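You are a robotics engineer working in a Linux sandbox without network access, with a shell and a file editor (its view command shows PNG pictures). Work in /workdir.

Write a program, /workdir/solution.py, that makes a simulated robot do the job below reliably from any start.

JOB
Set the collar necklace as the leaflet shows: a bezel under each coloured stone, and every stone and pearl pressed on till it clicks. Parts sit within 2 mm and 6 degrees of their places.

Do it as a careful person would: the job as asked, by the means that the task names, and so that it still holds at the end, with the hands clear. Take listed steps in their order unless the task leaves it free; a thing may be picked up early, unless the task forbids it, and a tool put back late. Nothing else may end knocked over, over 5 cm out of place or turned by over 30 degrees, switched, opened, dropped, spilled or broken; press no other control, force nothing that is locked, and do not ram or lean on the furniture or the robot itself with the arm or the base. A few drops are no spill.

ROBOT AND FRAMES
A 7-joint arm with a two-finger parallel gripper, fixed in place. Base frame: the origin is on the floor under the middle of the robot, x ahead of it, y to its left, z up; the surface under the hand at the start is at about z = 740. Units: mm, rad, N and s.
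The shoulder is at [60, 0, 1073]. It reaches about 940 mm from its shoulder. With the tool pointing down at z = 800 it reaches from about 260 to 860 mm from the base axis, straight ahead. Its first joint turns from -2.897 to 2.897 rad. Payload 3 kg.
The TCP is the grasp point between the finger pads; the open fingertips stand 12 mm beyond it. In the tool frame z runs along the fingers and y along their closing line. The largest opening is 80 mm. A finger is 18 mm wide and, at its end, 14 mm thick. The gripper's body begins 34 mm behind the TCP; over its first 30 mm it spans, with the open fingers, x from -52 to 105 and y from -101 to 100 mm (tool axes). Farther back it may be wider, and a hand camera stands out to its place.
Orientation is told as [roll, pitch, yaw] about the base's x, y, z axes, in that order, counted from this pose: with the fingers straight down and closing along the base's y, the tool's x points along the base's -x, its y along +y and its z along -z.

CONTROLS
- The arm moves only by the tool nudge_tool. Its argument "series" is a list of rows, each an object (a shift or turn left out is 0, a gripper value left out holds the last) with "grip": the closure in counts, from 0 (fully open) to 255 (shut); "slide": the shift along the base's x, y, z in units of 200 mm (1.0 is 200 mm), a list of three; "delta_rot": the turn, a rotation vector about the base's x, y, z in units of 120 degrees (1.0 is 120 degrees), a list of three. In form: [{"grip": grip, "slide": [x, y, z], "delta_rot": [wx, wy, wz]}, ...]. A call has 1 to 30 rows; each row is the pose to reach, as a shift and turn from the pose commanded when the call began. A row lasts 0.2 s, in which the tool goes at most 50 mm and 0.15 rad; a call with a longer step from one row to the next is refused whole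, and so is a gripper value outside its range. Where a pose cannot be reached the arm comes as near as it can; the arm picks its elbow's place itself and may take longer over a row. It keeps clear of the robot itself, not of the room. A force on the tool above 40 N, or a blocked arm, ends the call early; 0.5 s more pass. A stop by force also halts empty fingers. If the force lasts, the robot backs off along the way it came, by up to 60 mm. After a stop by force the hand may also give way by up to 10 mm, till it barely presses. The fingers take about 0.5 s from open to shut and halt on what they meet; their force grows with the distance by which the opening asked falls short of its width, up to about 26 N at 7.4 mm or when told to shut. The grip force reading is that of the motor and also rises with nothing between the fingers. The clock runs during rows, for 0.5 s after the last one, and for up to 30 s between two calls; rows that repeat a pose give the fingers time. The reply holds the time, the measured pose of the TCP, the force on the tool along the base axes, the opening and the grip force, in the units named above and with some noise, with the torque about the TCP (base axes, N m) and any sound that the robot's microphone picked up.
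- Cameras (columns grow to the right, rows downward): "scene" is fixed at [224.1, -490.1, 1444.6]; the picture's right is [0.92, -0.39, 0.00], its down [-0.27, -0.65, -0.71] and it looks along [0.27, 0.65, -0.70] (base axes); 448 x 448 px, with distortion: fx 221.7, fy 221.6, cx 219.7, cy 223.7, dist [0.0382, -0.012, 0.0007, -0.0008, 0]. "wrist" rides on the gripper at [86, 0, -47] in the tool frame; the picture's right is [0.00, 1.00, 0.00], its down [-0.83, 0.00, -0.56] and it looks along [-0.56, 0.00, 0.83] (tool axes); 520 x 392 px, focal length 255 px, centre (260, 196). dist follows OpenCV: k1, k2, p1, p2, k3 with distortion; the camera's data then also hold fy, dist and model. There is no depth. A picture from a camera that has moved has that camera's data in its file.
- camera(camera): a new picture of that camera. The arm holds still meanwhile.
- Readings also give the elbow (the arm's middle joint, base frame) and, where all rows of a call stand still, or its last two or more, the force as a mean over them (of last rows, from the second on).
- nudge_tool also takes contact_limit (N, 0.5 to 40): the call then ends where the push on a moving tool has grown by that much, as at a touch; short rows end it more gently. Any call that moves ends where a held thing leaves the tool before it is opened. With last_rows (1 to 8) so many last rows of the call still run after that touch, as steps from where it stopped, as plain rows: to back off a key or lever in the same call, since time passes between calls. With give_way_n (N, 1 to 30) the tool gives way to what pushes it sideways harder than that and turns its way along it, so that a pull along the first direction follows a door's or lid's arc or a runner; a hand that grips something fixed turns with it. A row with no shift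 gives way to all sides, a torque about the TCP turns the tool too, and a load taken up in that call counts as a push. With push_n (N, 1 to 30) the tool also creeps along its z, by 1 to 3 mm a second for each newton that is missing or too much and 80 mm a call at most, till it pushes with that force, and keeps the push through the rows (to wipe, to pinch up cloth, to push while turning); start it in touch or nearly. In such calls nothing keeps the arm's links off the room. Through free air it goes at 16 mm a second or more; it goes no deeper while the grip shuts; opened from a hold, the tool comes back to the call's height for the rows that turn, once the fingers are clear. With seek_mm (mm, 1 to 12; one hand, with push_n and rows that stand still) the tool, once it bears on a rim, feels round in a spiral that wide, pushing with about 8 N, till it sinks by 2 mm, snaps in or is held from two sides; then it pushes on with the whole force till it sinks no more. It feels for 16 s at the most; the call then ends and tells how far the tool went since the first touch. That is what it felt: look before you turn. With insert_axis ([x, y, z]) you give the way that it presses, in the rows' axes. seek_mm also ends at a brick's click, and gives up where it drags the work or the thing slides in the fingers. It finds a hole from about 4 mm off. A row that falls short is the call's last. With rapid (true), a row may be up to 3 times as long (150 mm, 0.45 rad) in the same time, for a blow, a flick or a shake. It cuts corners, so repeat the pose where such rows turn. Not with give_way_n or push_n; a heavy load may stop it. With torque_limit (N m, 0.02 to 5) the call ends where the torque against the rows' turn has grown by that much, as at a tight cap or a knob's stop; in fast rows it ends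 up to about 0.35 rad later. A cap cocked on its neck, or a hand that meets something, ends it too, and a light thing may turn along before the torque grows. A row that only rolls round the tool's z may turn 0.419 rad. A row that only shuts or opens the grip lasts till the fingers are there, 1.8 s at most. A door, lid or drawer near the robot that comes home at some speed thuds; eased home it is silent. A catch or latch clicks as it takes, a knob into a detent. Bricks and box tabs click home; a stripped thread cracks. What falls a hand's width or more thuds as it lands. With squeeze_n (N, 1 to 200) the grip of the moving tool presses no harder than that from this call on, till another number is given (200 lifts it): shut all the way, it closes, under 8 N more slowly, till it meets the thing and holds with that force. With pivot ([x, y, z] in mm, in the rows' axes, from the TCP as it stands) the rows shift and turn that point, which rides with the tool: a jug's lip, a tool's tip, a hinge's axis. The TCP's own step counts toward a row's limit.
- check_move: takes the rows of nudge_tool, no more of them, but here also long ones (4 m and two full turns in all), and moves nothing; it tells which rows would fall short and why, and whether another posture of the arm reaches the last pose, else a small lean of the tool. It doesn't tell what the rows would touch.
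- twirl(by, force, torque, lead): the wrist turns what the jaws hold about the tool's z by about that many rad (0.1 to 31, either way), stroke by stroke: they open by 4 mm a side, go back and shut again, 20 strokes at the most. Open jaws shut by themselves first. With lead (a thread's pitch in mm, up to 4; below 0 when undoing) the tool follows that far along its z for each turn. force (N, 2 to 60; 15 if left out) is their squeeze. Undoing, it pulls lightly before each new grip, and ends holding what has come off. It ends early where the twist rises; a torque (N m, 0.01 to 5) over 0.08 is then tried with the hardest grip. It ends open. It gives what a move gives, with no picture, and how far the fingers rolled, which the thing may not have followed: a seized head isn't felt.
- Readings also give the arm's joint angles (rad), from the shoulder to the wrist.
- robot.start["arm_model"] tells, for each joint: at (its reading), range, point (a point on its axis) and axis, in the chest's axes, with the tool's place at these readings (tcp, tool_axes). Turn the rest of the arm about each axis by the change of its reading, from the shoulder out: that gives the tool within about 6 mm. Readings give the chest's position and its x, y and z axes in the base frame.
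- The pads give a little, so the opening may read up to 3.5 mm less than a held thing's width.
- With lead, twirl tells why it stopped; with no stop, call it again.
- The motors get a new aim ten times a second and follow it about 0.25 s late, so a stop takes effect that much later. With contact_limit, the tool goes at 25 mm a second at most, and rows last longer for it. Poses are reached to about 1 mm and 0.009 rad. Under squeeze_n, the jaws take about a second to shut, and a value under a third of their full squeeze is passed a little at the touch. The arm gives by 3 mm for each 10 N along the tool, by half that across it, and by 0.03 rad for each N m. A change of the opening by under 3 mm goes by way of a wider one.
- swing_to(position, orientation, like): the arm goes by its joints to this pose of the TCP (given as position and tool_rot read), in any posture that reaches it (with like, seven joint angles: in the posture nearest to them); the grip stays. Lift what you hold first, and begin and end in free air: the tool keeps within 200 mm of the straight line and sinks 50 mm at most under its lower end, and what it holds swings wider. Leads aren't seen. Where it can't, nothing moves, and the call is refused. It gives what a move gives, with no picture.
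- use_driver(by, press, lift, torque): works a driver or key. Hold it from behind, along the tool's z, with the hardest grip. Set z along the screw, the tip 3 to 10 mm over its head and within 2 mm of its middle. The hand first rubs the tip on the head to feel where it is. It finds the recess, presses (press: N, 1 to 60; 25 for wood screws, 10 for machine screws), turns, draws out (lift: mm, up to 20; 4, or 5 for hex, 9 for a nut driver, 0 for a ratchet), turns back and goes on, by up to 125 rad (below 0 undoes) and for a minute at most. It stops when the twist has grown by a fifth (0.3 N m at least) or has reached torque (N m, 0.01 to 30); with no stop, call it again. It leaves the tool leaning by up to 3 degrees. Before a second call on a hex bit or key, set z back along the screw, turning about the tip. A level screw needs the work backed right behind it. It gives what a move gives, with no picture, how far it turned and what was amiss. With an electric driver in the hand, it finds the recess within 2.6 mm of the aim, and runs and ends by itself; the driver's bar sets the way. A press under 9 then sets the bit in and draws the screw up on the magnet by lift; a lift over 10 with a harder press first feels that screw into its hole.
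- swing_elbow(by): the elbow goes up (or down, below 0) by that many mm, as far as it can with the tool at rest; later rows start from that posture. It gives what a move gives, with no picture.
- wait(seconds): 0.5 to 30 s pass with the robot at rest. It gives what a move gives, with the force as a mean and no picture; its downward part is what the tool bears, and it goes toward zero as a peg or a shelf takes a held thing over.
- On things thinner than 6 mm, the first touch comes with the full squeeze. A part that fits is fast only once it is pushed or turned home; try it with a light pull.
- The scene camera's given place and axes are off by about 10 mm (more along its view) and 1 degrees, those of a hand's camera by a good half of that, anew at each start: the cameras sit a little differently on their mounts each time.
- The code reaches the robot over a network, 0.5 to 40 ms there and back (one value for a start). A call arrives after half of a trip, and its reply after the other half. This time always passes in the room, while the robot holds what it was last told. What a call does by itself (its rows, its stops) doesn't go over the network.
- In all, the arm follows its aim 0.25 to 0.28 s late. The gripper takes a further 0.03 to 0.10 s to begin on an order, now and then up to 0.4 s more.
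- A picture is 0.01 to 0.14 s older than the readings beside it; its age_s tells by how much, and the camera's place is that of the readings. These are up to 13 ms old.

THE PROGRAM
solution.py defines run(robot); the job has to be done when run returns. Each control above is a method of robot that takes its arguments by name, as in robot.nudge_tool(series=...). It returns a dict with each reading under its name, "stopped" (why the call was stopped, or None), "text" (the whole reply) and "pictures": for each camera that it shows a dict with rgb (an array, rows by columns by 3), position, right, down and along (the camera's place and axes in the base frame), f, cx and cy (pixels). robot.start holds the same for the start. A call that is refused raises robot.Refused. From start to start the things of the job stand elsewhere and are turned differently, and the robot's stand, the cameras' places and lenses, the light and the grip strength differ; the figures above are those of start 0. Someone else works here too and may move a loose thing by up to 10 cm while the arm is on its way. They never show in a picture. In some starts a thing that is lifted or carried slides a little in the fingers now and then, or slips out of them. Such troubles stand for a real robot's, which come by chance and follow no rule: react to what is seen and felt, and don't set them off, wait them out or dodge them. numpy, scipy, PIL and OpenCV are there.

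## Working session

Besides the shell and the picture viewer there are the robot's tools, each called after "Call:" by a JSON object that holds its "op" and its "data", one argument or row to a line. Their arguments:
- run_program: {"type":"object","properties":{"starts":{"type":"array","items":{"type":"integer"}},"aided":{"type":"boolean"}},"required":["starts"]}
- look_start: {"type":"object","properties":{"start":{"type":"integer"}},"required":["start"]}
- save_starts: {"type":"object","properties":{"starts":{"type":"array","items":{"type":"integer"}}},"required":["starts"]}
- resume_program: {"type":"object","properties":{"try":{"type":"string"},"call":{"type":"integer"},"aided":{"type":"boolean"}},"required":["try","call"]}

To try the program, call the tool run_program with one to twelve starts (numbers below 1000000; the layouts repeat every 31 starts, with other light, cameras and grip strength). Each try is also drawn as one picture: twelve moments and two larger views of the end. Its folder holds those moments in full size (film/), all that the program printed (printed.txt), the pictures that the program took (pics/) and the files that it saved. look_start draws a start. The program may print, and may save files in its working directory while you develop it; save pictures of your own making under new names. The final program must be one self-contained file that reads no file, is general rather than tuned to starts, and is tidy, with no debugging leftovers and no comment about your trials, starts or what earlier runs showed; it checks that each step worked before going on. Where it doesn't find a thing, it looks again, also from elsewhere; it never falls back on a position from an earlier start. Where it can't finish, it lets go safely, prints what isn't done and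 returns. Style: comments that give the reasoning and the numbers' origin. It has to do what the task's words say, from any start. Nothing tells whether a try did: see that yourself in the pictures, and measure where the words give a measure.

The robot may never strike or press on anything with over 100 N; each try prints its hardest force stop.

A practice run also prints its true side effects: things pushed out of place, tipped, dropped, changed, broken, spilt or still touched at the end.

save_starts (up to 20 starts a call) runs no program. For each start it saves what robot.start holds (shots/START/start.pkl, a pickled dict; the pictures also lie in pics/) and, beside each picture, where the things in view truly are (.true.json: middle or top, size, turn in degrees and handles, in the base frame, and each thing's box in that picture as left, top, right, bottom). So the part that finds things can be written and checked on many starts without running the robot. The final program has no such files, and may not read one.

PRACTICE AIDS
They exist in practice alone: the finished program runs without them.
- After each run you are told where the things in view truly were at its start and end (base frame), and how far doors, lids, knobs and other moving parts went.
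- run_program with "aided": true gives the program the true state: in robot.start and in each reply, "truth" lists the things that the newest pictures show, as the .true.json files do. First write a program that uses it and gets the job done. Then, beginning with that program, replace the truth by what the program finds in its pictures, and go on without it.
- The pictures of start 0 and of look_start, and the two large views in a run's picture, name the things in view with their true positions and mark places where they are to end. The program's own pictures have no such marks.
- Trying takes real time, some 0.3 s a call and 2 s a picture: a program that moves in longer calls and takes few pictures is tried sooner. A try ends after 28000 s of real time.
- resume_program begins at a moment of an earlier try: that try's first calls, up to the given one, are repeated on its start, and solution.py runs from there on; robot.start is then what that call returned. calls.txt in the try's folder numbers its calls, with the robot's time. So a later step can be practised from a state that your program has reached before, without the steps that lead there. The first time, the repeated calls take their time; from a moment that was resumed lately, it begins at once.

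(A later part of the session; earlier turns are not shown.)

```bash
cd /workdir; cat src/3*.py src/4*.py
```

```text
# ---------------------------------------------------------------------------------------------
# The bead boards, the leaflet, and what the hand must keep clear of
# ---------------------------------------------------------------------------------------------

BOARD_HALF, BOARD_TOP = 105.0, 6.0
# The leaflet is an A3 sheet leaning back on a stand; its frame is at the middle of its lower edge.
SHEET_HALF, SHEET_LENGTH, SHEET_LEAN, STAND_DEPTH = 210.0, 306.0, 30 * DEG, 195.0
# On the sheet, as (to the left, up): the middles of its eight drawn collars, and its ruled lines.
DRAWN_COLLARS = [(150, 180), (50, 180), (-50, 180), (-148, 180), (150, 47), (50, 47), (-50, 60), (-150, 52)]
RULED_UP, RULED_ACROSS = (-201, -100.7, 0, 100.7, 201), (10, 141.5)
# The bench's front edge, and how far the hand may go to either side: a wall and a basket stand beyond.
FRONT_EDGE, WORK_HALF_WIDTH = -196, 630


def contrast(views, collar, places, dark, pale, limit=0.5):
    """How much darker the points `dark` are than their partners in `pale`, for a thing standing at
    each of the places (u, v, turn) in the collar's frame. A pair counts up to limit; hidden, as 0."""
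    u, v = heading(collar.yaw + places[:, 2:]), heading(collar.yaw + places[:, 2:] + np.pi / 2)
    origins = collar.to_base(places * [1, 1, 0])[:, None]
    points = [(origins + u * p[:, :1] + v * p[:, 1:2] + UP * p[:, 2:]).astype(np.float32) for p in (dark, pale)]
    total = 0
    for view in views:
        image = np.dstack([cv2.GaussianBlur(view.log_grey(), (0, 0), 0.8), view.unhidden()])
        a, b = (view.sample(image, p) for p in points)
        total = total + (np.clip(b[..., 0] - a[..., 0], -limit, limit) * (a[..., 1] * b[..., 1] > 0.99)).mean(1)
    return total / len(views)


def best_place(score, middle, rounds):
    """A grid search over (u, v, turn); each round is (half range, step) in mm and in degrees."""
    for half, step, half_turn, step_turn in rounds:
        shifts = np.arange(-half, half + 0.01, step)
        places = middle + grid(shifts, shifts, np.arange(-half_turn, half_turn + 0.01, step_turn) * DEG)
        scores = score(places, step)
        middle = places[scores.argmax()]
    return middle, float(scores.max())


def find_leaflet(views, collar):
    """(Frame, contrast) of the leaflet behind the collar: roughly by its dark drawings, then by its lines."""
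    def on_sheet(points):
        w, s = np.reshape(points, (-1, 2)).T
        return np.column_stack([s * np.sin(SHEET_LEAN), w, s * np.cos(SHEET_LEAN)])

    def scorer(dark, pale, limit=0.5):
        return lambda places, _: contrast(views, collar, places, on_sheet(dark), on_sheet(pale), limit)

    drawn = np.array(DRAWN_COLLARS)[:, None]
    place, score = best_place(scorer(drawn + [(-30, 5), (-12, -7), (12, -7), (30, 5)],
                                     drawn + [(-10, 24), (-25, -28), (25, -28), (10, 24)]),
                              np.array([220.0, 0, 0]), [(200, 12.5, 35, 5), (15, 3, 6, 1)])
    upright, level = grid(RULED_UP, [20, 100, 155, 228]), grid(np.arange(-175, 176, 50), RULED_ACROSS)
    lines = np.vstack([upright, upright, level, level])
    beside = np.vstack([upright - [4, 0], upright + [4, 0], level - [0, 4], level + [0, 4]])
    place, _ = best_place(scorer(lines, beside, 0.06), place, [(18, 1.5, 6, 0.5)])
    return Frame(*collar.to_base(place * [1, 1, 0]), collar.yaw + place[2]), score


def find_board(views, collar, side):
    """(Frame, contrast) of the dark square to that side (1 left, -1 right) of the setting block."""
    def square_outline(half):
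        along = np.linspace(-90, 90, 6)
        return np.array([(*p, BOARD_TOP) for t in along for s in (-half, half) for p in ((s, t), (t, s))])

    def score(places, step):
        # The dark felt ends 1 mm short of the board's edge. Across so few mm a soft shadow changes little.
        gap = max(step, 0.6)
        return contrast(views, collar, places, square_outline(BOARD_HALF - 1 - gap),
                        square_outline(BOARD_HALF - 1 + gap), 0.3)

    # The search runs outward from where a board would touch the block.
    place, found = best_place(score, np.array([-30.0, 310.0 * side, 0]),
                              [(90, 4, 12, 2), (4, 1, 2, 0.5), (1, 0.25, 0.5, 0.25)])
    return Frame(*collar.to_base(place * [1, 1, 0]), collar.yaw + place[2]), found


def spread(xs, ys, zs):
    return grid(np.linspace(*xs), np.linspace(*ys), zs)


# The hand's underside in the tool's axes, too dense for a pearl to pass between: the gripper's body,
# the camera on its stalk, and both again higher up with the wrist, for the leaflet that stands tall.
HAND_BODY = np.vstack([spread((-52, 52, 7), (-101, 101, 15), [-34]), spread((70, 105, 3), (-45, 45, 7), [-34]),
                       spread((-52, 105, 5), (-101, 101, 7), [-100]), spread((-70, 70, 4), (-70, 70, 4), [-200])])


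class HeightMap:
    """The height of whatever stands on the bench, in cells of 1 mm in the collar's frame."""
    LOW = np.array([-350, -750])

    def __init__(self, collar):
        self.collar = collar
        self.heights = np.zeros((900, 1500), np.float32)
        self.widened = {}

    def cells(self, points):
        cells = np.round(self.collar.to_local(points)[..., :2] - self.LOW).astype(int)
        return np.clip(cells, 0, np.array(self.heights.shape) - 1)

    def add(self, points, top):
        """Raises the convex hull of the points (base frame) to that height over the bench."""
        cells = self.cells(points)
        low, high = cells.min(0), cells.max(0) + 1
        window = self.heights[low[0]:high[0], low[1]:high[1]]
        hull = cv2.convexHull((cells - low)[:, ::-1].astype(np.int32))
        np.maximum(window, cv2.fillConvexPoly(np.zeros_like(window), hull, float(top)), out=window)
        self.widened = {}

    def add_box(self, frame, u0, u1, v0, v1, top):
        self.add(frame.to_base(grid([u0, u1], [v0, v1], [0])), top)

    def add_disc(self, middle, radius, top):
        self.add(middle + radius * heading(np.arange(0, 360, 22.5) * DEG), top)

    def with_parts(self, parts):
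        other = HeightMap(self.collar)
        other.heights = self.heights.copy()
        for part in parts:
            other.add(part.rims(), part.centre[2] + part.shape.extent(part.axis[2]) - self.collar.origin[2])
        return other

    def under(self, points, margin=0):
        """The z (base frame) of what lies under the points, with everything taken that many mm wider
        on all sides (or narrower, below 0)."""
        if margin not in self.widened:
            disc = cv2.getStructuringElement(cv2.MORPH_ELLIPSE, (2 * abs(margin) + 1,) * 2)
            self.widened[margin] = (cv2.dilate if margin > 0 else cv2.erode)(self.heights, disc)
        cells = self.cells(points)
        return self.widened[margin][cells[..., 0], cells[..., 1]] + self.collar.origin[2]

    def clearance(self, positions, axes, points, margin):
        """The least height of these tool points over the map, for each pose."""
        placed = positions[..., None, :] + points @ np.swapaxes(axes, -1, -2)
        return (placed[..., 2] - self.under(placed, margin)).min(-1)

    def in_sight(self, eyes, target):
        """For each eye: does nothing stand between it and the target?"""
        rays = target + unit(eyes - target)[..., None, :] * np.arange(12, 150, 4)[:, None]
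        return (rays[..., 2] > self.under(rays)).all(-1)


def fixed_things(collar, boards, leaflet):
    """The map without the parts."""
    things = HeightMap(collar)
    for board in boards:
        things.add_box(board, -BOARD_HALF, BOARD_HALF, -BOARD_HALF, BOARD_HALF, BOARD_TOP)
    things.add_box(collar, -145, 74, -135, 135, BLOCK_TOP)
    outline = [on_collar(r, -a) for a, r in PLATE_EDGE[::-1]] + [on_collar(r, a) for a, r in PLATE_EDGE]
    things.add(collar.to_base(outline), PLATE_TOP)
    for angle in range(0, 360, 3):
        things.add_disc(collar.to_base(on_collar(RING_RADIUS, angle)), 2.5, PLATE_TOP + 2)
    # The block's wooden stops, beside the collar and behind it.
    for box in ((-50, -23, 124, 136), (-50, -23, -136, -124), (59, 72, -46, 46)):
        things.add_box(collar, *box, 32)
    for stud in collar.to_base(STUDS):
        things.add_disc(stud, 4.8, PLATE_TOP + 2)
        things.add_disc(stud, 2.6, STUD_TOP)
    # The leaflet as a ramp, taken 4 mm too large for the error of its fit.
    for up in np.arange(0, SHEET_LENGTH, 6):
        things.add_box(leaflet, up * np.sin(SHEET_LEAN) - 4, STAND_DEPTH, -SHEET_HALF - 4, SHEET_HALF + 4,
                       (up + 6) * np.cos(SHEET_LEAN))
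    for side in (-1, 1):
        things.add_box(collar, -350, 550, side * WORK_HALF_WIDTH, side * 750, 600)
    return things


# ---------------------------------------------------------------------------------------------
# The parts and how they are seen
# ---------------------------------------------------------------------------------------------

class Shape:
    """A cylinder with a dome that begins at its shoulder, and circles (radius, height, side) that show
    on its top (side 1) or its underside (side -1). Heights count from its underside; grip is that of
    the fingertips when it is set."""

    def __init__(self, radius, shoulder, height, grip, circles=()):
        self.radius, self.shoulder, self.height, self.grip, self.circles = radius, shoulder, height, grip, circles
        self.is_bezel = shoulder == height

    def extent(self, cosine):
        """How far it reaches from its centre in a direction whose angle with its axis has that cosine."""
        sine = np.sqrt(np.maximum(1 - cosine ** 2, 0))
        rim = self.radius * sine + np.where(cosine > 0, self.shoulder - self.height / 2, -self.height / 2) * cosine
        return np.maximum(rim, self.height / 2 * cosine)


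# Sizes as measured in close pictures. The fingertips stay 2 mm over the plate, or 3 mm over the bezel's rim.
BEZEL = Shape(13.5, 6.9, 6.9, 2.0, [(10.8, 5.6, 1), (5.0, 2.3, 1), (5.0, 0.0, -1)])
LARGE_BEZEL = Shape(16.5, 6.9, 6.9, 2.0, [(13.7, 5.8, 1), (5.0, 2.4, 1), (5.0, 0.0, -1)])
STONE, LARGE_STONE, PEARL = Shape(9.8, 13.7, 17.0, 7.3), Shape(12.7, 14.3, 18.0, 7.3), Shape(7.35, 10.4, 13.0, 3.0)
# Each kind's shape and tint (see tint_of). A lamp's colour cast shifts a tint by about 0.05.
KINDS = {"large gold bezel": (LARGE_BEZEL, (0.40, 0.055)), "gold bezel": (BEZEL, (0.40, 0.055)),
         "silver bezel": (BEZEL, (0.07, 0.005)), "red stone": (LARGE_STONE, (0.42, -0.21)),
         "teal stone": (STONE, (-0.16, 0.15)), "orange stone": (STONE, (0.46, -0.03)),
         "purple stone": (STONE, (-0.03, -0.19)), "pearl": (PEARL, (0.09, 0.005))}


def cone(axis, degrees, count):
    """That many directions, at that angle all round the axis."""
    first = unit(np.cross(axis, [0.8, 0.6, 0.01]))
    around = heading(np.arange(count) * 2 * np.pi / count)[:, :2] @ np.array([first, np.cross(axis, first)])
    return axis * np.cos(degrees * DEG) + around * np.sin(degrees * DEG)


def square(half, step):
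    return grid(*[np.arange(-half, half + 0.01, step)] * 2, [0.0])


class Part:
    """foot is the point under its centre, at the height of its lowest point."""

    def __init__(self, kind, foot, axis=UP, score=0.0):
        self.kind, self.shape, self.foot, self.axis, self.score = kind, KINDS[kind][0], foot, axis, score
        self.centre = foot + self.shape.extent(-axis[2]) * UP
        self.tilt = np.arccos(np.clip(axis[2], -1, 1))

    def ring(self, radius, height):
        return self.centre + (height - self.shape.height / 2) * self.axis + radius * cone(self.axis, 90, 16)

    def covers(self, centre):
        """Is that too near for another part's centre?"""
        return np.hypot(*(centre - self.centre)[:2]) < self.shape.radius + 6

    def is_edge_on(self, eye):
        """Is it a bezel that shows little of its circles from there?"""
        return self.shape.is_bezel and abs(unit(eye - self.centre) @ self.axis) < 0.45

    def shows_in(self, view, slack=0.6):
        """The score of its outline in that one view, which may be so many mm out."""
        return edge_scores(self.shape, view, self.centre[None], self.axis[None], square(slack, 0.3)).max()

    def colour_error(self, views):
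        face = np.vstack([self.ring(r * self.shape.radius, 0.7 * self.shape.shoulder) for r in (0.5, 0.7)])
        return off_colour(self.kind, tint_of(views, face))

    def rims(self):
        return np.vstack([self.ring(self.shape.radius, height) for height in (0, self.shape.shoulder)])


def outline(shape, centres, axes, eye, count):
    """Where the part shows edges from that eye, for each pose: points, and the stretch of edge that
    each stands for as a vector (0 where it is hidden). It is worked out with x toward the eye."""
    toward = eye - centres
    rise = (toward * axes).sum(1, keepdims=True)
    front = unit(toward - rise * axes + 1e-6)
    level = np.maximum((toward * front).sum(1, keepdims=True), 1e-3)
    radius, dome = shape.radius, shape.height - shape.shoulder + 1e-6
    # The line of sight grazes the wall at x = wall, and the dome (a paraboloid) at x = brow.
    wall = np.minimum(radius ** 2 / level, radius)
    brow = np.clip(-rise * radius ** 2 / (2 * dome * level), -radius, radius)
    angles = (np.arange(count) + 0.5) * 2 * np.pi / count
    cos, sin, n = np.cos(angles), np.sin(angles), count // 8

    def circle(r, height, weight):
        arc = weight * r * 2 * np.pi / count
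        return r * cos, r * sin, height, -sin * arc, cos * arc, 0

    # A crease inside the silhouette is fainter than the silhouette, and counts half.
    near = radius * cos > wall
    pieces = [circle(radius, shape.shoulder, np.where(near, np.where(brow > wall, 1, 0.5), radius * cos > brow)),
              circle(radius, 0, np.where(near, np.where(rise > 0, 1, 0.5), rise < 0))]
    pieces += [circle(r, height, np.clip(4 * side * rise / np.hypot(rise, level) - 0.6, 0, 1))
               for r, height, side in shape.circles]
    pieces.append((wall, np.sqrt(radius ** 2 - wall ** 2) * np.repeat([-1, 1], n),
                   np.tile(np.arange(n) + 0.5, 2) * shape.shoulder / n, 0, 0, shape.shoulder / n))
    step = np.sqrt(radius ** 2 - brow ** 2) / n
    y = (np.arange(-n, n) + 0.5) * step
    pieces.append((brow, y, shape.height - dome * (brow ** 2 + y ** 2) / radius ** 2,
                   0, step, -2 * dome * y * step / radius ** 2))
    local = np.concatenate([np.stack(np.broadcast_arrays(*piece, rise)[:6], -1) for piece in pieces], 1)
    frames = np.stack([front, np.cross(axes, front), axes], 1)
    return (centres - axes * shape.height / 2)[:, None] + local[..., :3] @ frames, local[..., 3:] @ frames


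def edge_scores(shape, view, centres, axes, shifts, count=24):
    """For each pose (rows) and each small shift of it (columns): how much of the picture's edges the
    outline explains, in circumferences of the part. Where an edge is under 0.15, it counts against."""
    points, runs = outline(shape, centres, axes, view.eye, count)
    shown = np.abs(runs).sum((0, 2)) > 1e-3
    points, runs = points[:, shown], runs[:, shown]
    pixels = view.project(points)
    x, y = np.moveaxis(view.project(points + runs * 0.1) - pixels, -1, 0)
    middle = centres.mean(0)
    length, whole = np.hypot(x, y) + 1e-9, 0.1 * 2 * np.pi * shape.radius * view.scale(middle)
    weights = np.stack([y * y - x * x, -2 * x * y], -1) / (length * whole)[..., None]
    slides = (view.project(middle + shifts) - view.project(middle)).astype(np.float32)
    places = pixels.astype(np.float32)[:, None] + slides[:, None]
    edges = read(view.edges, places.reshape(-1, pixels.shape[1], 2)).reshape(len(axes), len(shifts), -1)
    found = (edges @ weights.reshape(len(axes), -1, 1).astype(np.float32))[..., 0]
    return found - 0.15 * length.sum(1, keepdims=True) / whole


def best_parts(kind, views, foot, axes, shifts, keep=1, count=24):
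    """The best shift for each of the best few axes. Upright is by far the commonest way to lie, and
    a bezel on its head the rarest, so a tilt must earn its keep."""
    shape = KINDS[kind][0]
    centres = foot + shape.extent(-axes[:, 2:]) * UP
    scores = np.mean([edge_scores(shape, view, centres, axes, shifts, count) for view in views], 0)
    scores -= np.interp(axes[:, 2:], [-1, -0.5, -0.1, 0, 0.1, 0.99, 1],
                        [0.15 if shape.is_bezel else 0.05, 0.07, 0.07, 0.02, 0.07, 0.03, 0])
    return [Part(kind, foot + shifts[scores[k].argmax()], axes[k], float(scores[k].max()))
            for k in np.argsort(-scores.max(1))[:keep]]


def refined(part, views, *rounds, rises=(0,)):
    """Climbs to the nearest best pose; each round is a step in mm and one in degrees. rises are the
    steps in height that are tried."""
    for step, turn in rounds:
        axes = np.vstack([part.axis, cone(part.axis, turn, 6), cone(part.axis, 2 * turn, 12)])
        if part.tilt < 12 * DEG:
            axes = np.vstack([UP, axes])
        elif abs(part.axis[2]) < 0.2:
            axes = np.vstack([unit(axes[:7] * [1, 1, 0]), axes])
        part, = best_parts(part.kind, views, part.foot, axes, step * grid(range(-3, 4), range(-3, 4), rises))
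    return part


def socket_shows(part, views):
    """Above 0 where the underside of a stone faces the camera and its socket is dark, as it must be;
    below 0 where it is not. This tells the two ends apart, whose outlines are much alike."""
    if part.shape.is_bezel:
        return 0.0
    facing = np.array([np.clip(-2.5 * unit(view.eye - part.centre) @ part.axis - 0.75, 0, 1) for view in views])
    rings = np.array([part.ring(1.2, 0), part.ring(5.3, 0)])
    hole, face = np.array([np.median(view.sample(view.rgb, rings).max(2), 1) for view in views]).T
    # A socket is about half as bright as the face round it.
    return facing @ np.clip(0.7 - hole / (face + 1), -0.15, 0.15) / max(facing.sum(), 1)


def unlikely_rest(part, ground):
    """A penalty for a pose that cuts into the ground, floats over it, or is tilted with no edge to lean on."""
    rims = part.rims()
    # Edges are known to 3 mm.
    low, high = ground.under(rims, -3), ground.under(rims, 3)
    leans = 6 * DEG < part.tilt < 75 * DEG or 105 * DEG < part.tilt < 160 * DEG
    return (0.3 * ((low - rims[:, 2]).max() > 2) + 0.15 * (part.foot[2] - high.max() > 2)
            + 0.15 * (leans and high.max() - part.foot[2] < 1.5))


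def fit_part(kind, views, guess, doubt, ground):
    """The best resting pose within doubt mm of the guess: upright, with one side on an edge, on its
    side or on its head. On or against the block it may be propped at any tilt and height; two views
    tell which."""
    is_bezel = KINDS[kind][0].is_bezel
    heights, cells = np.unique(ground.under(guess + square(16, 2)), return_counts=True)
    propped = heights.max() > ground.collar.origin[2] + BLOCK_TOP - 1
    tilts = [(12, 6), (24, 12), (180, 1)] + ([] if is_bezel else [(90, 24)])
    if propped:
        tilts += [(38, 14), (53, 18), (68, 20), (82, 22), (112, 20), (135, 16), (160, 10)]
    tilted, starts = np.vstack([cone(UP, *tilt) for tilt in tilts]), []
    for z in heights[np.argsort(-cells)[:2]]:
        for axes, keep in ((UP[None], 1), (tilted, 3)):
            starts += best_parts(kind, views, np.r_[guess[:2], z], axes, square(doubt, 0.8), keep, 16)

    def judged(part, *rounds):
        part = refined(part, views, *rounds, rises=(-3, 0, 3) if propped and len(views) > 1 else (0,))
        part.score += socket_shows(part, views) - unlikely_rest(part, ground)
        return part

    best = max((judged(part, (0.4, 4)) for part in starts), key=lambda part: part.score)
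    ends = [best] if is_bezel else [best, judged(Part(kind, best.foot, -best.axis), (0.6, 5))]
    return max((judged(part, (0.25, 2.5), (0.12, 1.2)) for part in ends), key=lambda part: part.score)


def tint_of(views, points):
    """(red against blue, green against both) at the points. Glare only pales a colour, so the view
    with the strongest one counts."""
    tints = []
    for view in views:
        rgb = view.sample(view.rgb, points[None])[0] + 4.0
        r, g, b = np.median(rgb / rgb.sum(1, keepdims=True), 0)
        tints.append(np.array([r - b, (2 * g - r - b) / np.sqrt(3)]))
    return max(tints, key=lambda tint: np.hypot(tint[0] - 0.07, tint[1]))


def off_colour(kind, tint):
    """A penalty that is 0 within the spread of that kind's tint, and 0.3 at the next kind's."""
    return max(0.0, 2 * np.hypot(*(tint - KINDS[kind][1]) * [1, 2]) - 0.2)


def too_dull(part, views):
    """A penalty for a pearl that is no brighter than its surroundings: a board's corner, or a bezel's hole."""
    ratios = []
    for view in views:
        round_sight = cone(unit(view.eye - part.centre), 90, 16)
        shades = view.sample(view.rgb, part.centre + np.array([4 * round_sight, 14 * round_sight])).mean(2)
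        inside, outside = np.percentile(shades, 70, axis=1)
        ratios.append(inside / (outside + 1))
    return np.clip(1.0 - max(ratios), 0, 0.4)


def lopsided(part, views):
    """A penalty for a part with no edge in one quarter of its outline: the straight edges and corners
    of the block too easily make up the rest of a pearl, or of a bezel seen edge on."""
    weakest = []
    for view in views:
        points, runs = (a[0] for a in outline(part.shape, part.centre[None], part.axis[None], view.eye, 48))
        pixels = view.project(points)
        x, y = (view.project(points + runs * 0.1) - pixels).T
        length, edges = np.hypot(x, y) + 1e-9, read(view.edges, pixels[None])[0]
        found = (edges[:, 0] * (y * y - x * x) - edges[:, 1] * 2 * x * y) / length
        quarters = heading(np.arange(0, 360, 15) * DEG)[:, :2] @ unit(pixels - view.project(part.centre)).T > 0.707
        weakest.append((quarters @ found / (quarters @ length + 1e-9)).min())
    return 2 * max(0.28 - max(weakest), 0)


def identify(views, guess, doubt, ground):
    """The part that best explains what the views show at the guess (a centre)."""
    tint = tint_of(views, guess + np.vstack([r * cone(UP, 90, 12) for r in (6.5, 8)]))
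    parts = [fit_part(kind, views, guess, doubt, ground)
             for kind in sorted(KINDS, key=lambda kind: off_colour(kind, tint))[:3]]
    for part in parts:
        part.score -= part.colour_error(views)
        if part.shape is PEARL:
            part.score -= too_dull(part, views)
        if part.shape is PEARL or part.shape.is_bezel and part.tilt > 30 * DEG:
            part.score -= lopsided(part, views)
    return max(parts, key=lambda part: part.score * np.sqrt(part.shape.radius))


def views_of(views, ground, point, radius):
    """The three nearest views that show the point and so many mm round it."""
    views = [view for view in views if view.sees(point, radius) and ground.in_sight(view.eye, point + 4 * UP)]
    return sorted(views, key=lambda view: np.linalg.norm(view.eye - point))[:3]


def tiles_at(ground, middles, highest):
    """Tiles, 32 mm square, round the middles: one on each level of the ground that fills a tenth of the
    square and is no higher than that over the bench."""
    tiles = []
    for middle in middles[ground.collar.to_local(middles)[:, 0] > FRONT_EDGE - 16]:
        levels, cells = np.unique(ground.under(middle + square(16, 4) @ ground.collar.axes.T), return_counts=True)
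        tiles += [np.r_[middle[:2], z] for z in levels[(cells > 8) & (levels < ground.collar.origin[2] + highest)]]
    return tiles


def likely_places(views, ground, tiles):
    """Centres in the tiles where a view shows something like an upright part, the likeliest first.
    The outline is worked out once for each tile and slid over it."""
    rows = []
    for tile in tiles:
        for view in views_of(views, ground, tile + 6 * UP, 0)[:2]:
            # An edge's crest is about 1.5 pixels wide.
            shifts = square(16, np.clip(1.5 / view.scale(tile), 0.8, 2)) @ ground.collar.axes.T
            shifts = shifts[ground.under(tile + shifts, -3) < tile[2] + 8]
            for shape in (BEZEL, LARGE_BEZEL, STONE, LARGE_STONE, PEARL):
                centre = tile + UP * shape.height / 2
                scores = edge_scores(shape, view, centre[None], UP[None], shifts, 16)[0]
                rows += [(scores[k], *(centre + shifts[k])) for k in np.argsort(-scores)[:30] if scores[k] > 0.13]
    places = []
    for _, *centre in sorted(rows, reverse=True):
        if all(np.hypot(*(centre - other)[:2]) > 16 for other in places):
            places.append(np.array(centre))
    return places


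def find_parts(views, ground, tiles):
    """All the parts in the tiles. Real ones score 0.25 to 1.2; shadows and corners, mostly under 0.2."""
    found = []
    for place in likely_places(views, ground, tiles):
        near = views_of(views, ground, place, 12)
        if near and not any(part.covers(place) for part in found if part.score > 0.4):
            found.append(identify(near, place, 6, ground))
    return [part for part in found if part.score > 0.18]


def distinct(found):
    """Of finds that overlap, the one that explains the most edge."""
    parts = []
    for part in sorted(found, key=lambda part: -part.score * np.sqrt(part.shape.radius)):
        if not any(other.covers(part.centre) for other in parts):
            parts.append(part)
    return parts


# What shows of a bare stud, each with the height of its underside over the bench.
FLANGE, POST = (Shape(4.3, 1.0, 1.0, 0), PLATE_TOP + 1.2), (Shape(2.1, 5.4, 6.7, 0), PLATE_TOP + 2)


def fit_collar(view, collar, landmarks, half, step, turns):
    """(score, Frame) where the landmarks, as [(shape, centre in the collar's frame)], best fit the view."""
    shifts, best = square(half, step), (0.0, collar)
    seen = [(shape, centre) for shape, centre in landmarks if view.sees(collar.to_base(centre), shape.radius)]
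    for turn in turns if seen else ():
        turned = Frame(*collar.origin, collar.yaw + turn)
        scores = np.mean([edge_scores(shape, view, turned.to_base(centre)[None], UP[None], shifts)[0]
                          for shape, centre in seen], 0)
        if scores.max() > best[0]:
            best = float(scores.max()), Frame(*(collar.origin + shifts[scores.argmax()]), turned.yaw)
    return best
```

```bash
cd /workdir; cat src/5*.py src/6*.py
```

```text
# ---------------------------------------------------------------------------------------------
# The arm
# ---------------------------------------------------------------------------------------------

# The hand camera's stated place in the tool's axes, and the angle of its view to the fingers.
CAMERA_AT = np.array([86.0, 0.0, -47.0])
CAMERA_SLANT = 34.2 * DEG
# Just inside the limits of nudge_tool: 50 mm and 0.15 rad a row, 30 rows a call.
ROW_SHIFT, ROW_TURN, CALL_ROWS = 48.0, 0.144, 30


class Pose:
    def __init__(self, position, yaw, lean=0.0):
        self.position, self.yaw, self.lean = np.array(position, float), float(yaw), float(lean)
        self.axes = tool_axes(yaw, lean)

    def shifted(self, shift):
        return Pose(self.position + shift, self.yaw, self.lean)

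    def at_height(self, z):
        return self.shifted((z - self.position[2]) * UP)

    def steps_to(self, goal, step=ROW_SHIFT):
        """Evenly spaced poses up to the goal, each within one row's limits of the one before."""
        shift, yaw, lean = goal.position - self.position, goal.yaw - self.yaw, goal.lean - self.lean
        n = int(np.ceil(max(np.linalg.norm(shift) / step, np.hypot(yaw, lean) / ROW_TURN, 1e-6)))
        return [Pose(self.position + shift * t, self.yaw + yaw * t, self.lean + lean * t)
                for t in np.arange(1, n + 1) / n]


def camera_pose(target, distance, slant, yaw, lean=0.0):
    """The pose whose camera sees the target from that distance, along a ray slanting toward yaw."""
    eye = target - distance * tool_axes(yaw, slant)[:, 2]
    return Pose(eye - tool_axes(yaw, lean) @ CAMERA_AT, yaw, lean)


class Arm:
    """Rows count from the commanded pose, which no reading tells, so it is tracked here."""

    def __init__(self, robot):
        self.robot, self.reading = robot, robot.start
        self.mount = np.zeros(6)
        self.counts, self.clicks = 0, 0
        self.aim_axes = self.axes
        self.aim = Pose(self.position, robot.start["tool_rot"][2])
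        joints = robot.start["arm_model"]["point"]
        self.shoulder = np.array(robot.start["chest position"]) + joints[0]

    @property
    def position(self):
        return np.array(self.reading["position"], float)

    @property
    def axes(self):
        return Rotation.from_euler("xyz", self.reading["tool_rot"]).as_matrix() @ tool_axes(0, 0)

    @property
    def opening(self):
        return self.reading["grip_width"]

    def bearing(self, position):
        return np.arctan2(position[..., 1] - self.shoulder[1], position[..., 0] - self.shoulder[0])

    def stretch(self, position, axes):
        """From shoulder to wrist. The wrist is 207 mm up the tool and 88 mm across it, toward the
        shoulder; upper arm and forearm together are 719 mm long (all from the arm model)."""
        z = axes[..., 2]
        line = position - 207 * z - self.shoulder
        along = (line * z).sum(-1)
        return np.hypot(along, np.linalg.norm(line - along[..., None] * z, axis=-1) - 88)

    def wrist_allows(self, position, yaw):
        """The last joint allows -2.08 to 3.65 rad from the bearing; a margin is left for the elbow."""
        turn = yaw - self.bearing(position)
        return (turn > -1.85) & (turn < 3.4)

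    def reaches(self, position, yaw, lean, stretch=705):
        length = self.stretch(position, tool_axes(yaw, lean))
        return (length < stretch) & (length > 215) & self.wrist_allows(position, yaw)

    def move(self, *goals, step=ROW_SHIFT, opening=None, rest=0, **options):
        """Sets the opening in a row of its own, goes straight through the goals and rests for so many
        rows; False if the robot stopped on the way."""
        poses = [self.aim]
        for goal in goals:
            poses += poses[-1].steps_to(goal, step)
        poses += [poses[-1]] * rest
        counts = self.counts if opening is None else int(np.clip(round(255 * (1 - opening / 80)), 0, 255))
        if counts == self.counts:
            del poses[0]
        self.counts = counts
        while poses:
            # A rotation vector wraps at half a turn, so a call turns by less.
            n = next((k for k, pose in enumerate(poses) if k == CALL_ROWS or abs(pose.yaw - self.aim.yaw) > 2.8),
                     len(poses))
            if not self.call(poses[:n], options):
                return False
            poses = poses[n:]
        return True

    def call(self, poses, options):
        rows = [{"grip": self.counts,
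                 "slide": ((pose.position - self.aim.position) / 200).tolist(),
                 "delta_rot": (Rotation.from_matrix(pose.axes @ self.aim_axes.T).as_rotvec() / (120 * DEG)).tolist()}
                for pose in poses]
        start = self.aim
        self.reading = self.robot.nudge_tool(series=rows, **options)
        self.clicks += "snap" in str(self.reading.get("heard"))
        stopped = self.reading["stopped"]
        if not stopped and "push_n" not in options:
            # The arm's own error comes and goes; what lasts is an error of the tracked pose.
            self.aim = poses[-1].shifted(np.clip(0.2 * (self.position - poses[-1].position), -2, 2))
            self.aim_axes = self.aim.axes
        elif "on the row's line" in str(stopped):
            way = [start] + poses
            fine = [pose for a, b in zip(way, way[1:]) for pose in [a] + a.steps_to(b, 0.2)]
            self.aim = min(fine, key=lambda pose: np.linalg.norm(pose.position - self.position)
                           + 20 * np.linalg.norm(pose.axes - self.axes))
            self.aim_axes = self.aim.axes
        else:
            self.aim_axes = self.axes
            y, z = self.aim_axes[:, 1], self.aim_axes[:, 2]
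            yaw = start.yaw + wrap(np.arctan2(-y[0], y[1]) - start.yaw)
            self.aim = Pose(self.position, yaw, np.arcsin(z @ heading(yaw)))
        return not stopped

    def trim(self, position, within):
        """Brings the TCP to the position, within (x, y, z) mm. The arm lands a few mm off its aim and keeps
        about two thirds of that error through a short move; its readings are true to 0.1 mm."""
        for _ in range(3):
            aim = Pose(position - 0.65 * (self.position - self.aim.position), self.aim.yaw, self.aim.lean)
            if np.linalg.norm((position - self.position) / within) < 1 or not self.move(aim, contact_limit=4):
                break

    def look(self):
        picture = self.robot.camera(camera="wrist")["pictures"]["wrist"]
        return View(picture, self.mount, (self.position, self.axes, self.opening))


def hand_is_clear(room, positions, axes, opening, reach=0.0):
    """For each pose: do the hand, the fingers and a part that reaches so far past the fingertips
    pass over the map, with 12 mm to spare sideways for the corners that the arm cuts?"""
    fingers = np.vstack(both_fingers(FINGER, opening) + [[[x, 0, TIP + reach] for x in (-14, 0, 14)]])
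    return room.clearance(positions, axes, np.vstack([HAND_BODY, fingers]), 12) > 7


def plan_route(arm, room, goal, opening, reach=0.0):
    """Waypoints to the goal, or None. The lowest way that is clear comes first, so that a part that
    slips has little height to fall; then ways that are higher or drawn back from the leaflet."""
    def drawn_back(pose, z, back):
        return pose.at_height(max(z, pose.position[2])).shifted(-back * room.collar.axes[:, 0])

    def clear(way):
        poses = [pose for a, b in zip(way, way[1:]) for pose in a.steps_to(b, 12)]
        positions, axes = np.array([p.position for p in poses]), np.array([p.axes for p in poses])
        # Straight up from the start and straight down to the goal is the caller's to check.
        upright = [np.linalg.norm((positions - end.position)[:, :2], axis=1) < 0.5 for end in (way[0], way[-1])]
        alike = [np.abs(axes - end.axes).max((1, 2)) < 1e-6 for end in (way[0], way[-1])]
        exempt = (upright[0] & alike[0]) | (upright[1] & alike[1])
        stretch = arm.stretch(positions, axes)
        reached = (stretch < 717) & (stretch > 200)
        return (exempt | reached & hand_is_clear(room, positions, axes, opening, reach)).all()

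    start, bench = arm.aim, room.collar.origin[2]
    for back_start, back_goal in ((0, 0), (60, 0), (0, 60), (60, 60), (130, 130), (220, 220)):
        for height in (0, 45, 55, 65, 75, 95, 130, 180):
            z = bench + height
            way = [start, drawn_back(start, z, 0), drawn_back(start, z, back_start),
                   drawn_back(goal, z, back_goal), drawn_back(goal, z, 0), goal]
            way = [start] + [b for a, b in zip(way, way[1:])
                             if np.abs(b.position - a.position).max() > 0.01 or np.abs(b.axes - a.axes).max() > 1e-6]
            if len(way) == 1 or clear(way):
                return way[1:]
    return None


def viewpoints(arm, room, target, half, distance, slant, yaws, yaw_weight):
    """Poses that see the target and `half` mm round it about as asked, toward one of the yaws, and are
    reached and clear; the nearest to the wish first."""
    options = grid(np.arange(-120, 181, 15), np.arange(-20, 31, 10), np.arange(-5, 65, 5), [1, 1.25, 1.6])
    yaw, leans, slants = room.collar.yaw + options[:, 0] * DEG, options[:, 1] * DEG, options[:, 2] * DEG
    axes = tool_axes(yaw, leans)
    eyes = target - distance * options[:, 3:] * tool_axes(yaw, slants)[..., 2]
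    positions = eyes - axes @ CAMERA_AT
    # The picture ends 37 degrees above the camera's axis, and the fingers begin 17 degrees below it.
    off_axis = slants - leans - CAMERA_SLANT
    good = np.flatnonzero(arm.reaches(positions, yaw, leans) & (off_axis > -25 * DEG) & (off_axis < 13 * DEG))
    good = good[hand_is_clear(room, positions[good] - 8 * UP, axes[good], 80)]
    cut_off = np.maximum(np.arctan2(half, distance * options[:, 3]) - off_axis - 37 * DEG, 0)
    off_wish = np.abs(slants - slant) + yaw_weight * np.abs(wrap(yaw[:, None] - yaws)).min(1) + options[:, 3]
    effort = 0.5 * np.abs(leans) + 0.05 * np.abs(yaw - arm.aim.yaw)
    cost = off_wish + effort + 3 * cut_off + 2 * ~room.in_sight(eyes, target + 4 * UP)
    return [Pose(positions[k], yaw[k], leans[k]) for k in good[np.argsort(cost[good])][:12]]


# ---------------------------------------------------------------------------------------------
# Grips
# ---------------------------------------------------------------------------------------------

# With the fingertips on the bench, the gripper's body touches it just beyond the first lean and the
# camera just beyond the second.
LEAN_BACK, LEAN_FORWARD = -44 * DEG, 21 * DEG
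# A part that is held within this of the tool's axis can go straight on to its stud.
TRUE_ENOUGH = 8 * DEG
# Where the cosine between its axis and the closing line is above this, the pads meet a part's ends.
BY_ENDS = 0.97
# Each finger opens by this much to let go: more than the arm strays as it rises, and room is short on the collar.
RELEASE_GAP = 3.0


class Hold:
    """A part in the hand: its centre and its axis in the tool's axes, and its width between the pads."""

    def __init__(self, kind, offset, axis, width):
        self.kind, self.shape, self.offset, self.axis, self.width = kind, KINDS[kind][0], offset, axis, width
        self.upright_lean = np.arctan2(-axis[0], -axis[2])
        self.past_tips = offset[2] + self.shape.extent(axis[2]) - TIP
        grip_error = self.past_tips - self.shape.grip
        self.is_true = (-axis[2] > np.cos(TRUE_ENOUGH) and abs(axis[1]) < 0.09 and abs(offset[0]) < 5
                        and -1.5 < grip_error < self.shape.shoulder - self.shape.grip - 3)

    def position_for(self, foot, axes):
        """Where the TCP is when the part's lowest point is at the height of foot and its centre over it."""
        return foot + self.shape.extent(-(axes @ self.axis)[..., 2:]) * UP - axes @ self.offset


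def swept_fingers(width, opening):
    """Points about 3 mm apart on the fingers' ends and sides, from the part's width out to the opening."""
    points = []
    for z in (TIP, 8, 4, 0, -6, -14, -24, -34):
        wide, thick = (np.interp(-z, -FINGER[::4, 2], FINGER[3::4, k]) for k in (0, 1))
        layer = spread((-wide, wide, 7), ((width - opening) / 2, thick, 7), [z])
        points.append(layer if z == TIP else layer[(np.abs(layer[:, 0]) == wide) | (layer[:, 1] == thick)])
    return np.vstack(both_fingers(np.vstack(points), opening))


def room_to_work(room, positions, axes, width, opening):
    """For each pose: how far it must be raised to clear the map, and a cost for how tight it then is."""
    fingers = swept_fingers(width, opening)
    gaps = [room.clearance(positions, axes, fingers, margin) for margin in (1, 3, 6)]
    body = [room.clearance(positions, axes, HAND_BODY, margin) for margin in (3, 12)]
    lift = np.maximum(np.maximum(1.0 - gaps[0], 2.5 - body[0]), 0)
    return lift, 14 * (gaps[1] + lift < 0.5) + 4 * (gaps[2] + lift < 0.5) + 8 * (body[1] + lift < 2)


def bite_on(part, positions, axes):
    """For each pose: how many mm of the part's wall are on the pad that has less of it."""
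    closing = axes[0, :, 1]
    sides = part.shape.radius * unit(closing - (closing @ part.axis) * part.axis)
    if abs(closing @ part.axis) > BY_ENDS:
        sides = 0 * sides
    line = part.centre + np.outer(np.linspace(0, part.shape.shoulder, 12) - part.shape.height / 2, part.axis)
    bites = []
    for wall in (line - sides, line + sides):
        x, _, z = np.moveaxis((wall - positions[:, None]) @ axes, -1, 0)
        bites.append((np.clip((TIP - z) / 2, 0, 1) * np.clip((9 - np.abs(x)) / 2, 0, 1)).mean(1))
    return np.minimum(*bites) * part.shape.shoulder


def plan_grasp(arm, room, part, failed_yaws, step=15, gaps=((4.0, 0), (2.2, 10))):
    """The best (pose, opening, width) to take the part, or None. Best is to hold it along its axis.
    Next best is a hold from which it can be set down as nearly upright as may be. Costs are in
    degrees of tilt left over, or what is worth as much. step is that of the search in degrees; gaps are
    those between pad and part on the way down, each with its cost."""
    shape, lying = part.shape, abs(part.axis[2]) < 0.6
    yaws = arm.aim.yaw + np.arange(-240, 241, step) * DEG
    if abs(part.axis[2]) < 0.995:
        yaws = np.r_[yaws, np.arctan2(part.axis[1], part.axis[0]) + np.arange(-4, 6) * np.pi / 2]
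    plans = []
    for yaw in yaws[arm.wrist_allows(part.centre, yaws)]:
        # Level pads can take a part by its wall or, when it lies on its side, by its ends.
        skew = abs(part.axis @ heading(yaw + np.pi / 2))
        by_ends, askew = skew > BY_ENDS, skew > (0.17 if lying else 0.5)
        along = np.arctan2(-part.axis @ heading(yaw), part.axis[2])
        leans = np.r_[np.arange(LEAN_BACK, LEAN_FORWARD + 12 * DEG, 0.54 * step * DEG), 0, np.clip(along, -0.6, 0.6)]
        leans, across = grid(leans, [-6, -3, 0, 3, 6]).T
        axes, to_upright = tool_axes(yaw, leans), wrap(leans - along)
        aligned = np.abs(to_upright) < TRUE_ENOUGH
        depth = np.where(aligned, TIP + shape.grip - shape.height / 2, TIP - 6)
        positions = part.centre - axes[..., 0] * across[:, None] - axes[..., 2] * depth[:, None]
        width = shape.extent(skew) + shape.extent(-skew)
        for gap, price in gaps:
            lift, tight = room_to_work(room, positions, axes, width, width + 2 * gap)
            raised = positions + lift[:, None] * UP
            bite = bite_on(part, raised, axes)
            left_over = np.maximum(np.maximum(to_upright - LEAN_FORWARD, LEAN_BACK - to_upright), 0) / DEG
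            tilt = 150 if by_ends else 250 if askew else left_over + 60 * skew + 0.2 * np.abs(to_upright) / DEG
            regrasp = 25 * ~(aligned & (skew < 0.09) & (lift < 1.5) & (np.abs(across) < 5))
            risk = (price + tight + 3 * np.maximum(5.5 - bite, 0) + 1.5 * np.abs(across)
                    + sum(40 * (abs(np.sin(yaw - failed)) < 0.35) for failed in failed_yaws))
            effort = 0.1 * np.abs(leans) / DEG + 3 * abs(yaw - arm.aim.yaw) + 2 * abs(yaw - room.collar.yaw)
            cost = tilt + regrasp + risk + effort
            for k in np.flatnonzero((bite > 1.8) & arm.reaches(raised, yaw, leans)):
                plans.append((cost[k], raised[k], yaw, leans[k], width + 2 * gap, width))
    if not plans:
        return None
    _, position, yaw, lean, opening, width = min(plans, key=lambda plan: plan[0])
    return Pose(position, yaw, lean), opening, width


def plan_release(arm, room, hold, foot, leans, drop):
    """The best (cost, pose) to let the held part go at foot, from no more than drop mm over it, or None."""
    yaws, leans = grid(arm.aim.yaw + np.arange(-240, 241, 10) * DEG, leans).T
    axes = tool_axes(yaws, leans)
    positions = hold.position_for(foot, axes)
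    lift, tight = room_to_work(room, positions, axes, hold.width, hold.width + 2 * RELEASE_GAP)
    positions += lift[:, None] * UP
    cost = (np.abs(wrap(leans - hold.upright_lean)) / DEG + 6 * lift + tight
            + 3 * np.abs(yaws - arm.aim.yaw) + 2 * np.abs(yaws - room.collar.yaw))
    good = np.flatnonzero((lift <= drop) & arm.reaches(positions, yaws, leans))
    if not len(good):
        return None
    k = good[cost[good].argmin()]
    return cost[k], Pose(positions[k], yaws[k], leans[k])


def free_spots(arm, room, near):
    """Level places beside the block, well inside the bench and the arm's reach, the nearest first."""
    sideways = np.arange(190, 451, 15)
    spots = room.collar.to_base(grid(np.arange(FRONT_EDGE + 90, 40, 15), np.r_[-sideways, sideways], [0]))
    spots[:, 2] = room.under(spots)
    around = spots[:, None] + 18 * cone(UP, 90, 12)
    level = np.maximum(room.under(around, 14).max(1), spots[:, 2]) == room.under(around, -14).min(1)
    reached = arm.reaches(spots + 14 * UP, arm.bearing(spots), 0, 670) & (np.hypot(*spots[:, :2].T) > 380)
    spots = spots[level & reached]
    return spots[np.argsort(np.linalg.norm(spots - near, axis=1))]


def plan_set_down(arm, room, hold, away):
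    """(pose, foot) to stand the held part on a free spot at least `away` mm from here, as upright as the
    hand can lean, or None."""
    # The part keeps the fingertips off the bench, so the hand may lean a little farther than when empty.
    utmost = np.clip(hold.upright_lean, LEAN_BACK - 4 * DEG, LEAN_FORWARD + 8 * DEG)
    leans = utmost * np.array([1, 0.9, 0.75, 0.55, 0.3])
    plans, tried = [], []
    for spot in free_spots(arm, room, arm.position):
        way = np.linalg.norm(spot - arm.position) / 40
        if any(way + 12 > cost for cost, _, _ in plans):
            break
        if way * 40 >= away and all(np.linalg.norm(spot - other) > 35 for other in tried):
            tried.append(spot)
            plan = plan_release(arm, room, hold, spot, leans, 6)
            plans += [(plan[0] + way, plan[1], spot)] if plan else []
    return min(plans, key=lambda plan: plan[0])[1:] if plans else None


def plan_drag(arm, room, part, failed_yaws):
    """(pose, shift) for the shut fingertips to rest on a part that can't be grasped where it lies, and to
    draw it 30 mm to where it can; or None."""
    yaws, leans, across, along = grid(arm.aim.yaw + np.arange(-240, 241, 15) * DEG, np.arange(-40, 21, 20) * DEG,
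                                      [-5, 0, 5], [-11, 0, 11]).T
    axes = tool_axes(yaws, leans)
    # An upright hand can touch with any point of its fingertips, a leaning one only with their lower edge.
    touch = np.column_stack([np.where(leans == 0, across, 9 * np.sign(leans)), along, np.full_like(along, TIP)])
    positions = part.centre + part.shape.extent(part.axis[2]) * UP - (axes @ touch[..., None])[..., 0]
    plain_cost = (20 * np.abs(leans) + np.hypot(across, along) / 2 + 3 * np.abs(yaws - arm.aim.yaw)
                  + sum(30 * (np.abs(yaws - failed) < 0.3) for failed in failed_yaws))
    good = np.flatnonzero(arm.reaches(positions, yaws, leans) & (room_to_work(room, positions, axes, 0, 0)[0] == 0))
    good, plans = good[np.argsort(plain_cost[good])[:100]], []
    for shift in 30 * cone(UP, 90, 24) if len(good) else ():
        lift, tight = np.max([room_to_work(room, positions[good] + shift * t, axes[good], 0, 0) for t in (0.5, 1)], 0)
        # The part should meet nothing on its way, and not fall off the block.
        path = room.under(part.foot + shift * np.linspace(0.3, 1, 6)[:, None], 5) - part.foot[2]
        cost = np.where(lift == 0, plain_cost[good] + tight + 40 * (path.max() > 3) + 30 * (path.min() < -7), np.inf)
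        plans.append((cost.min(), good[cost.argmin()], shift))
    for cost, k, shift in sorted(plans, key=lambda plan: plan[0]):
        if cost < np.inf and plan_grasp(arm, room, Part(part.kind, part.foot + shift, part.axis), []):
            return Pose(positions[k], yaws[k], leans[k]), shift
    return None
```

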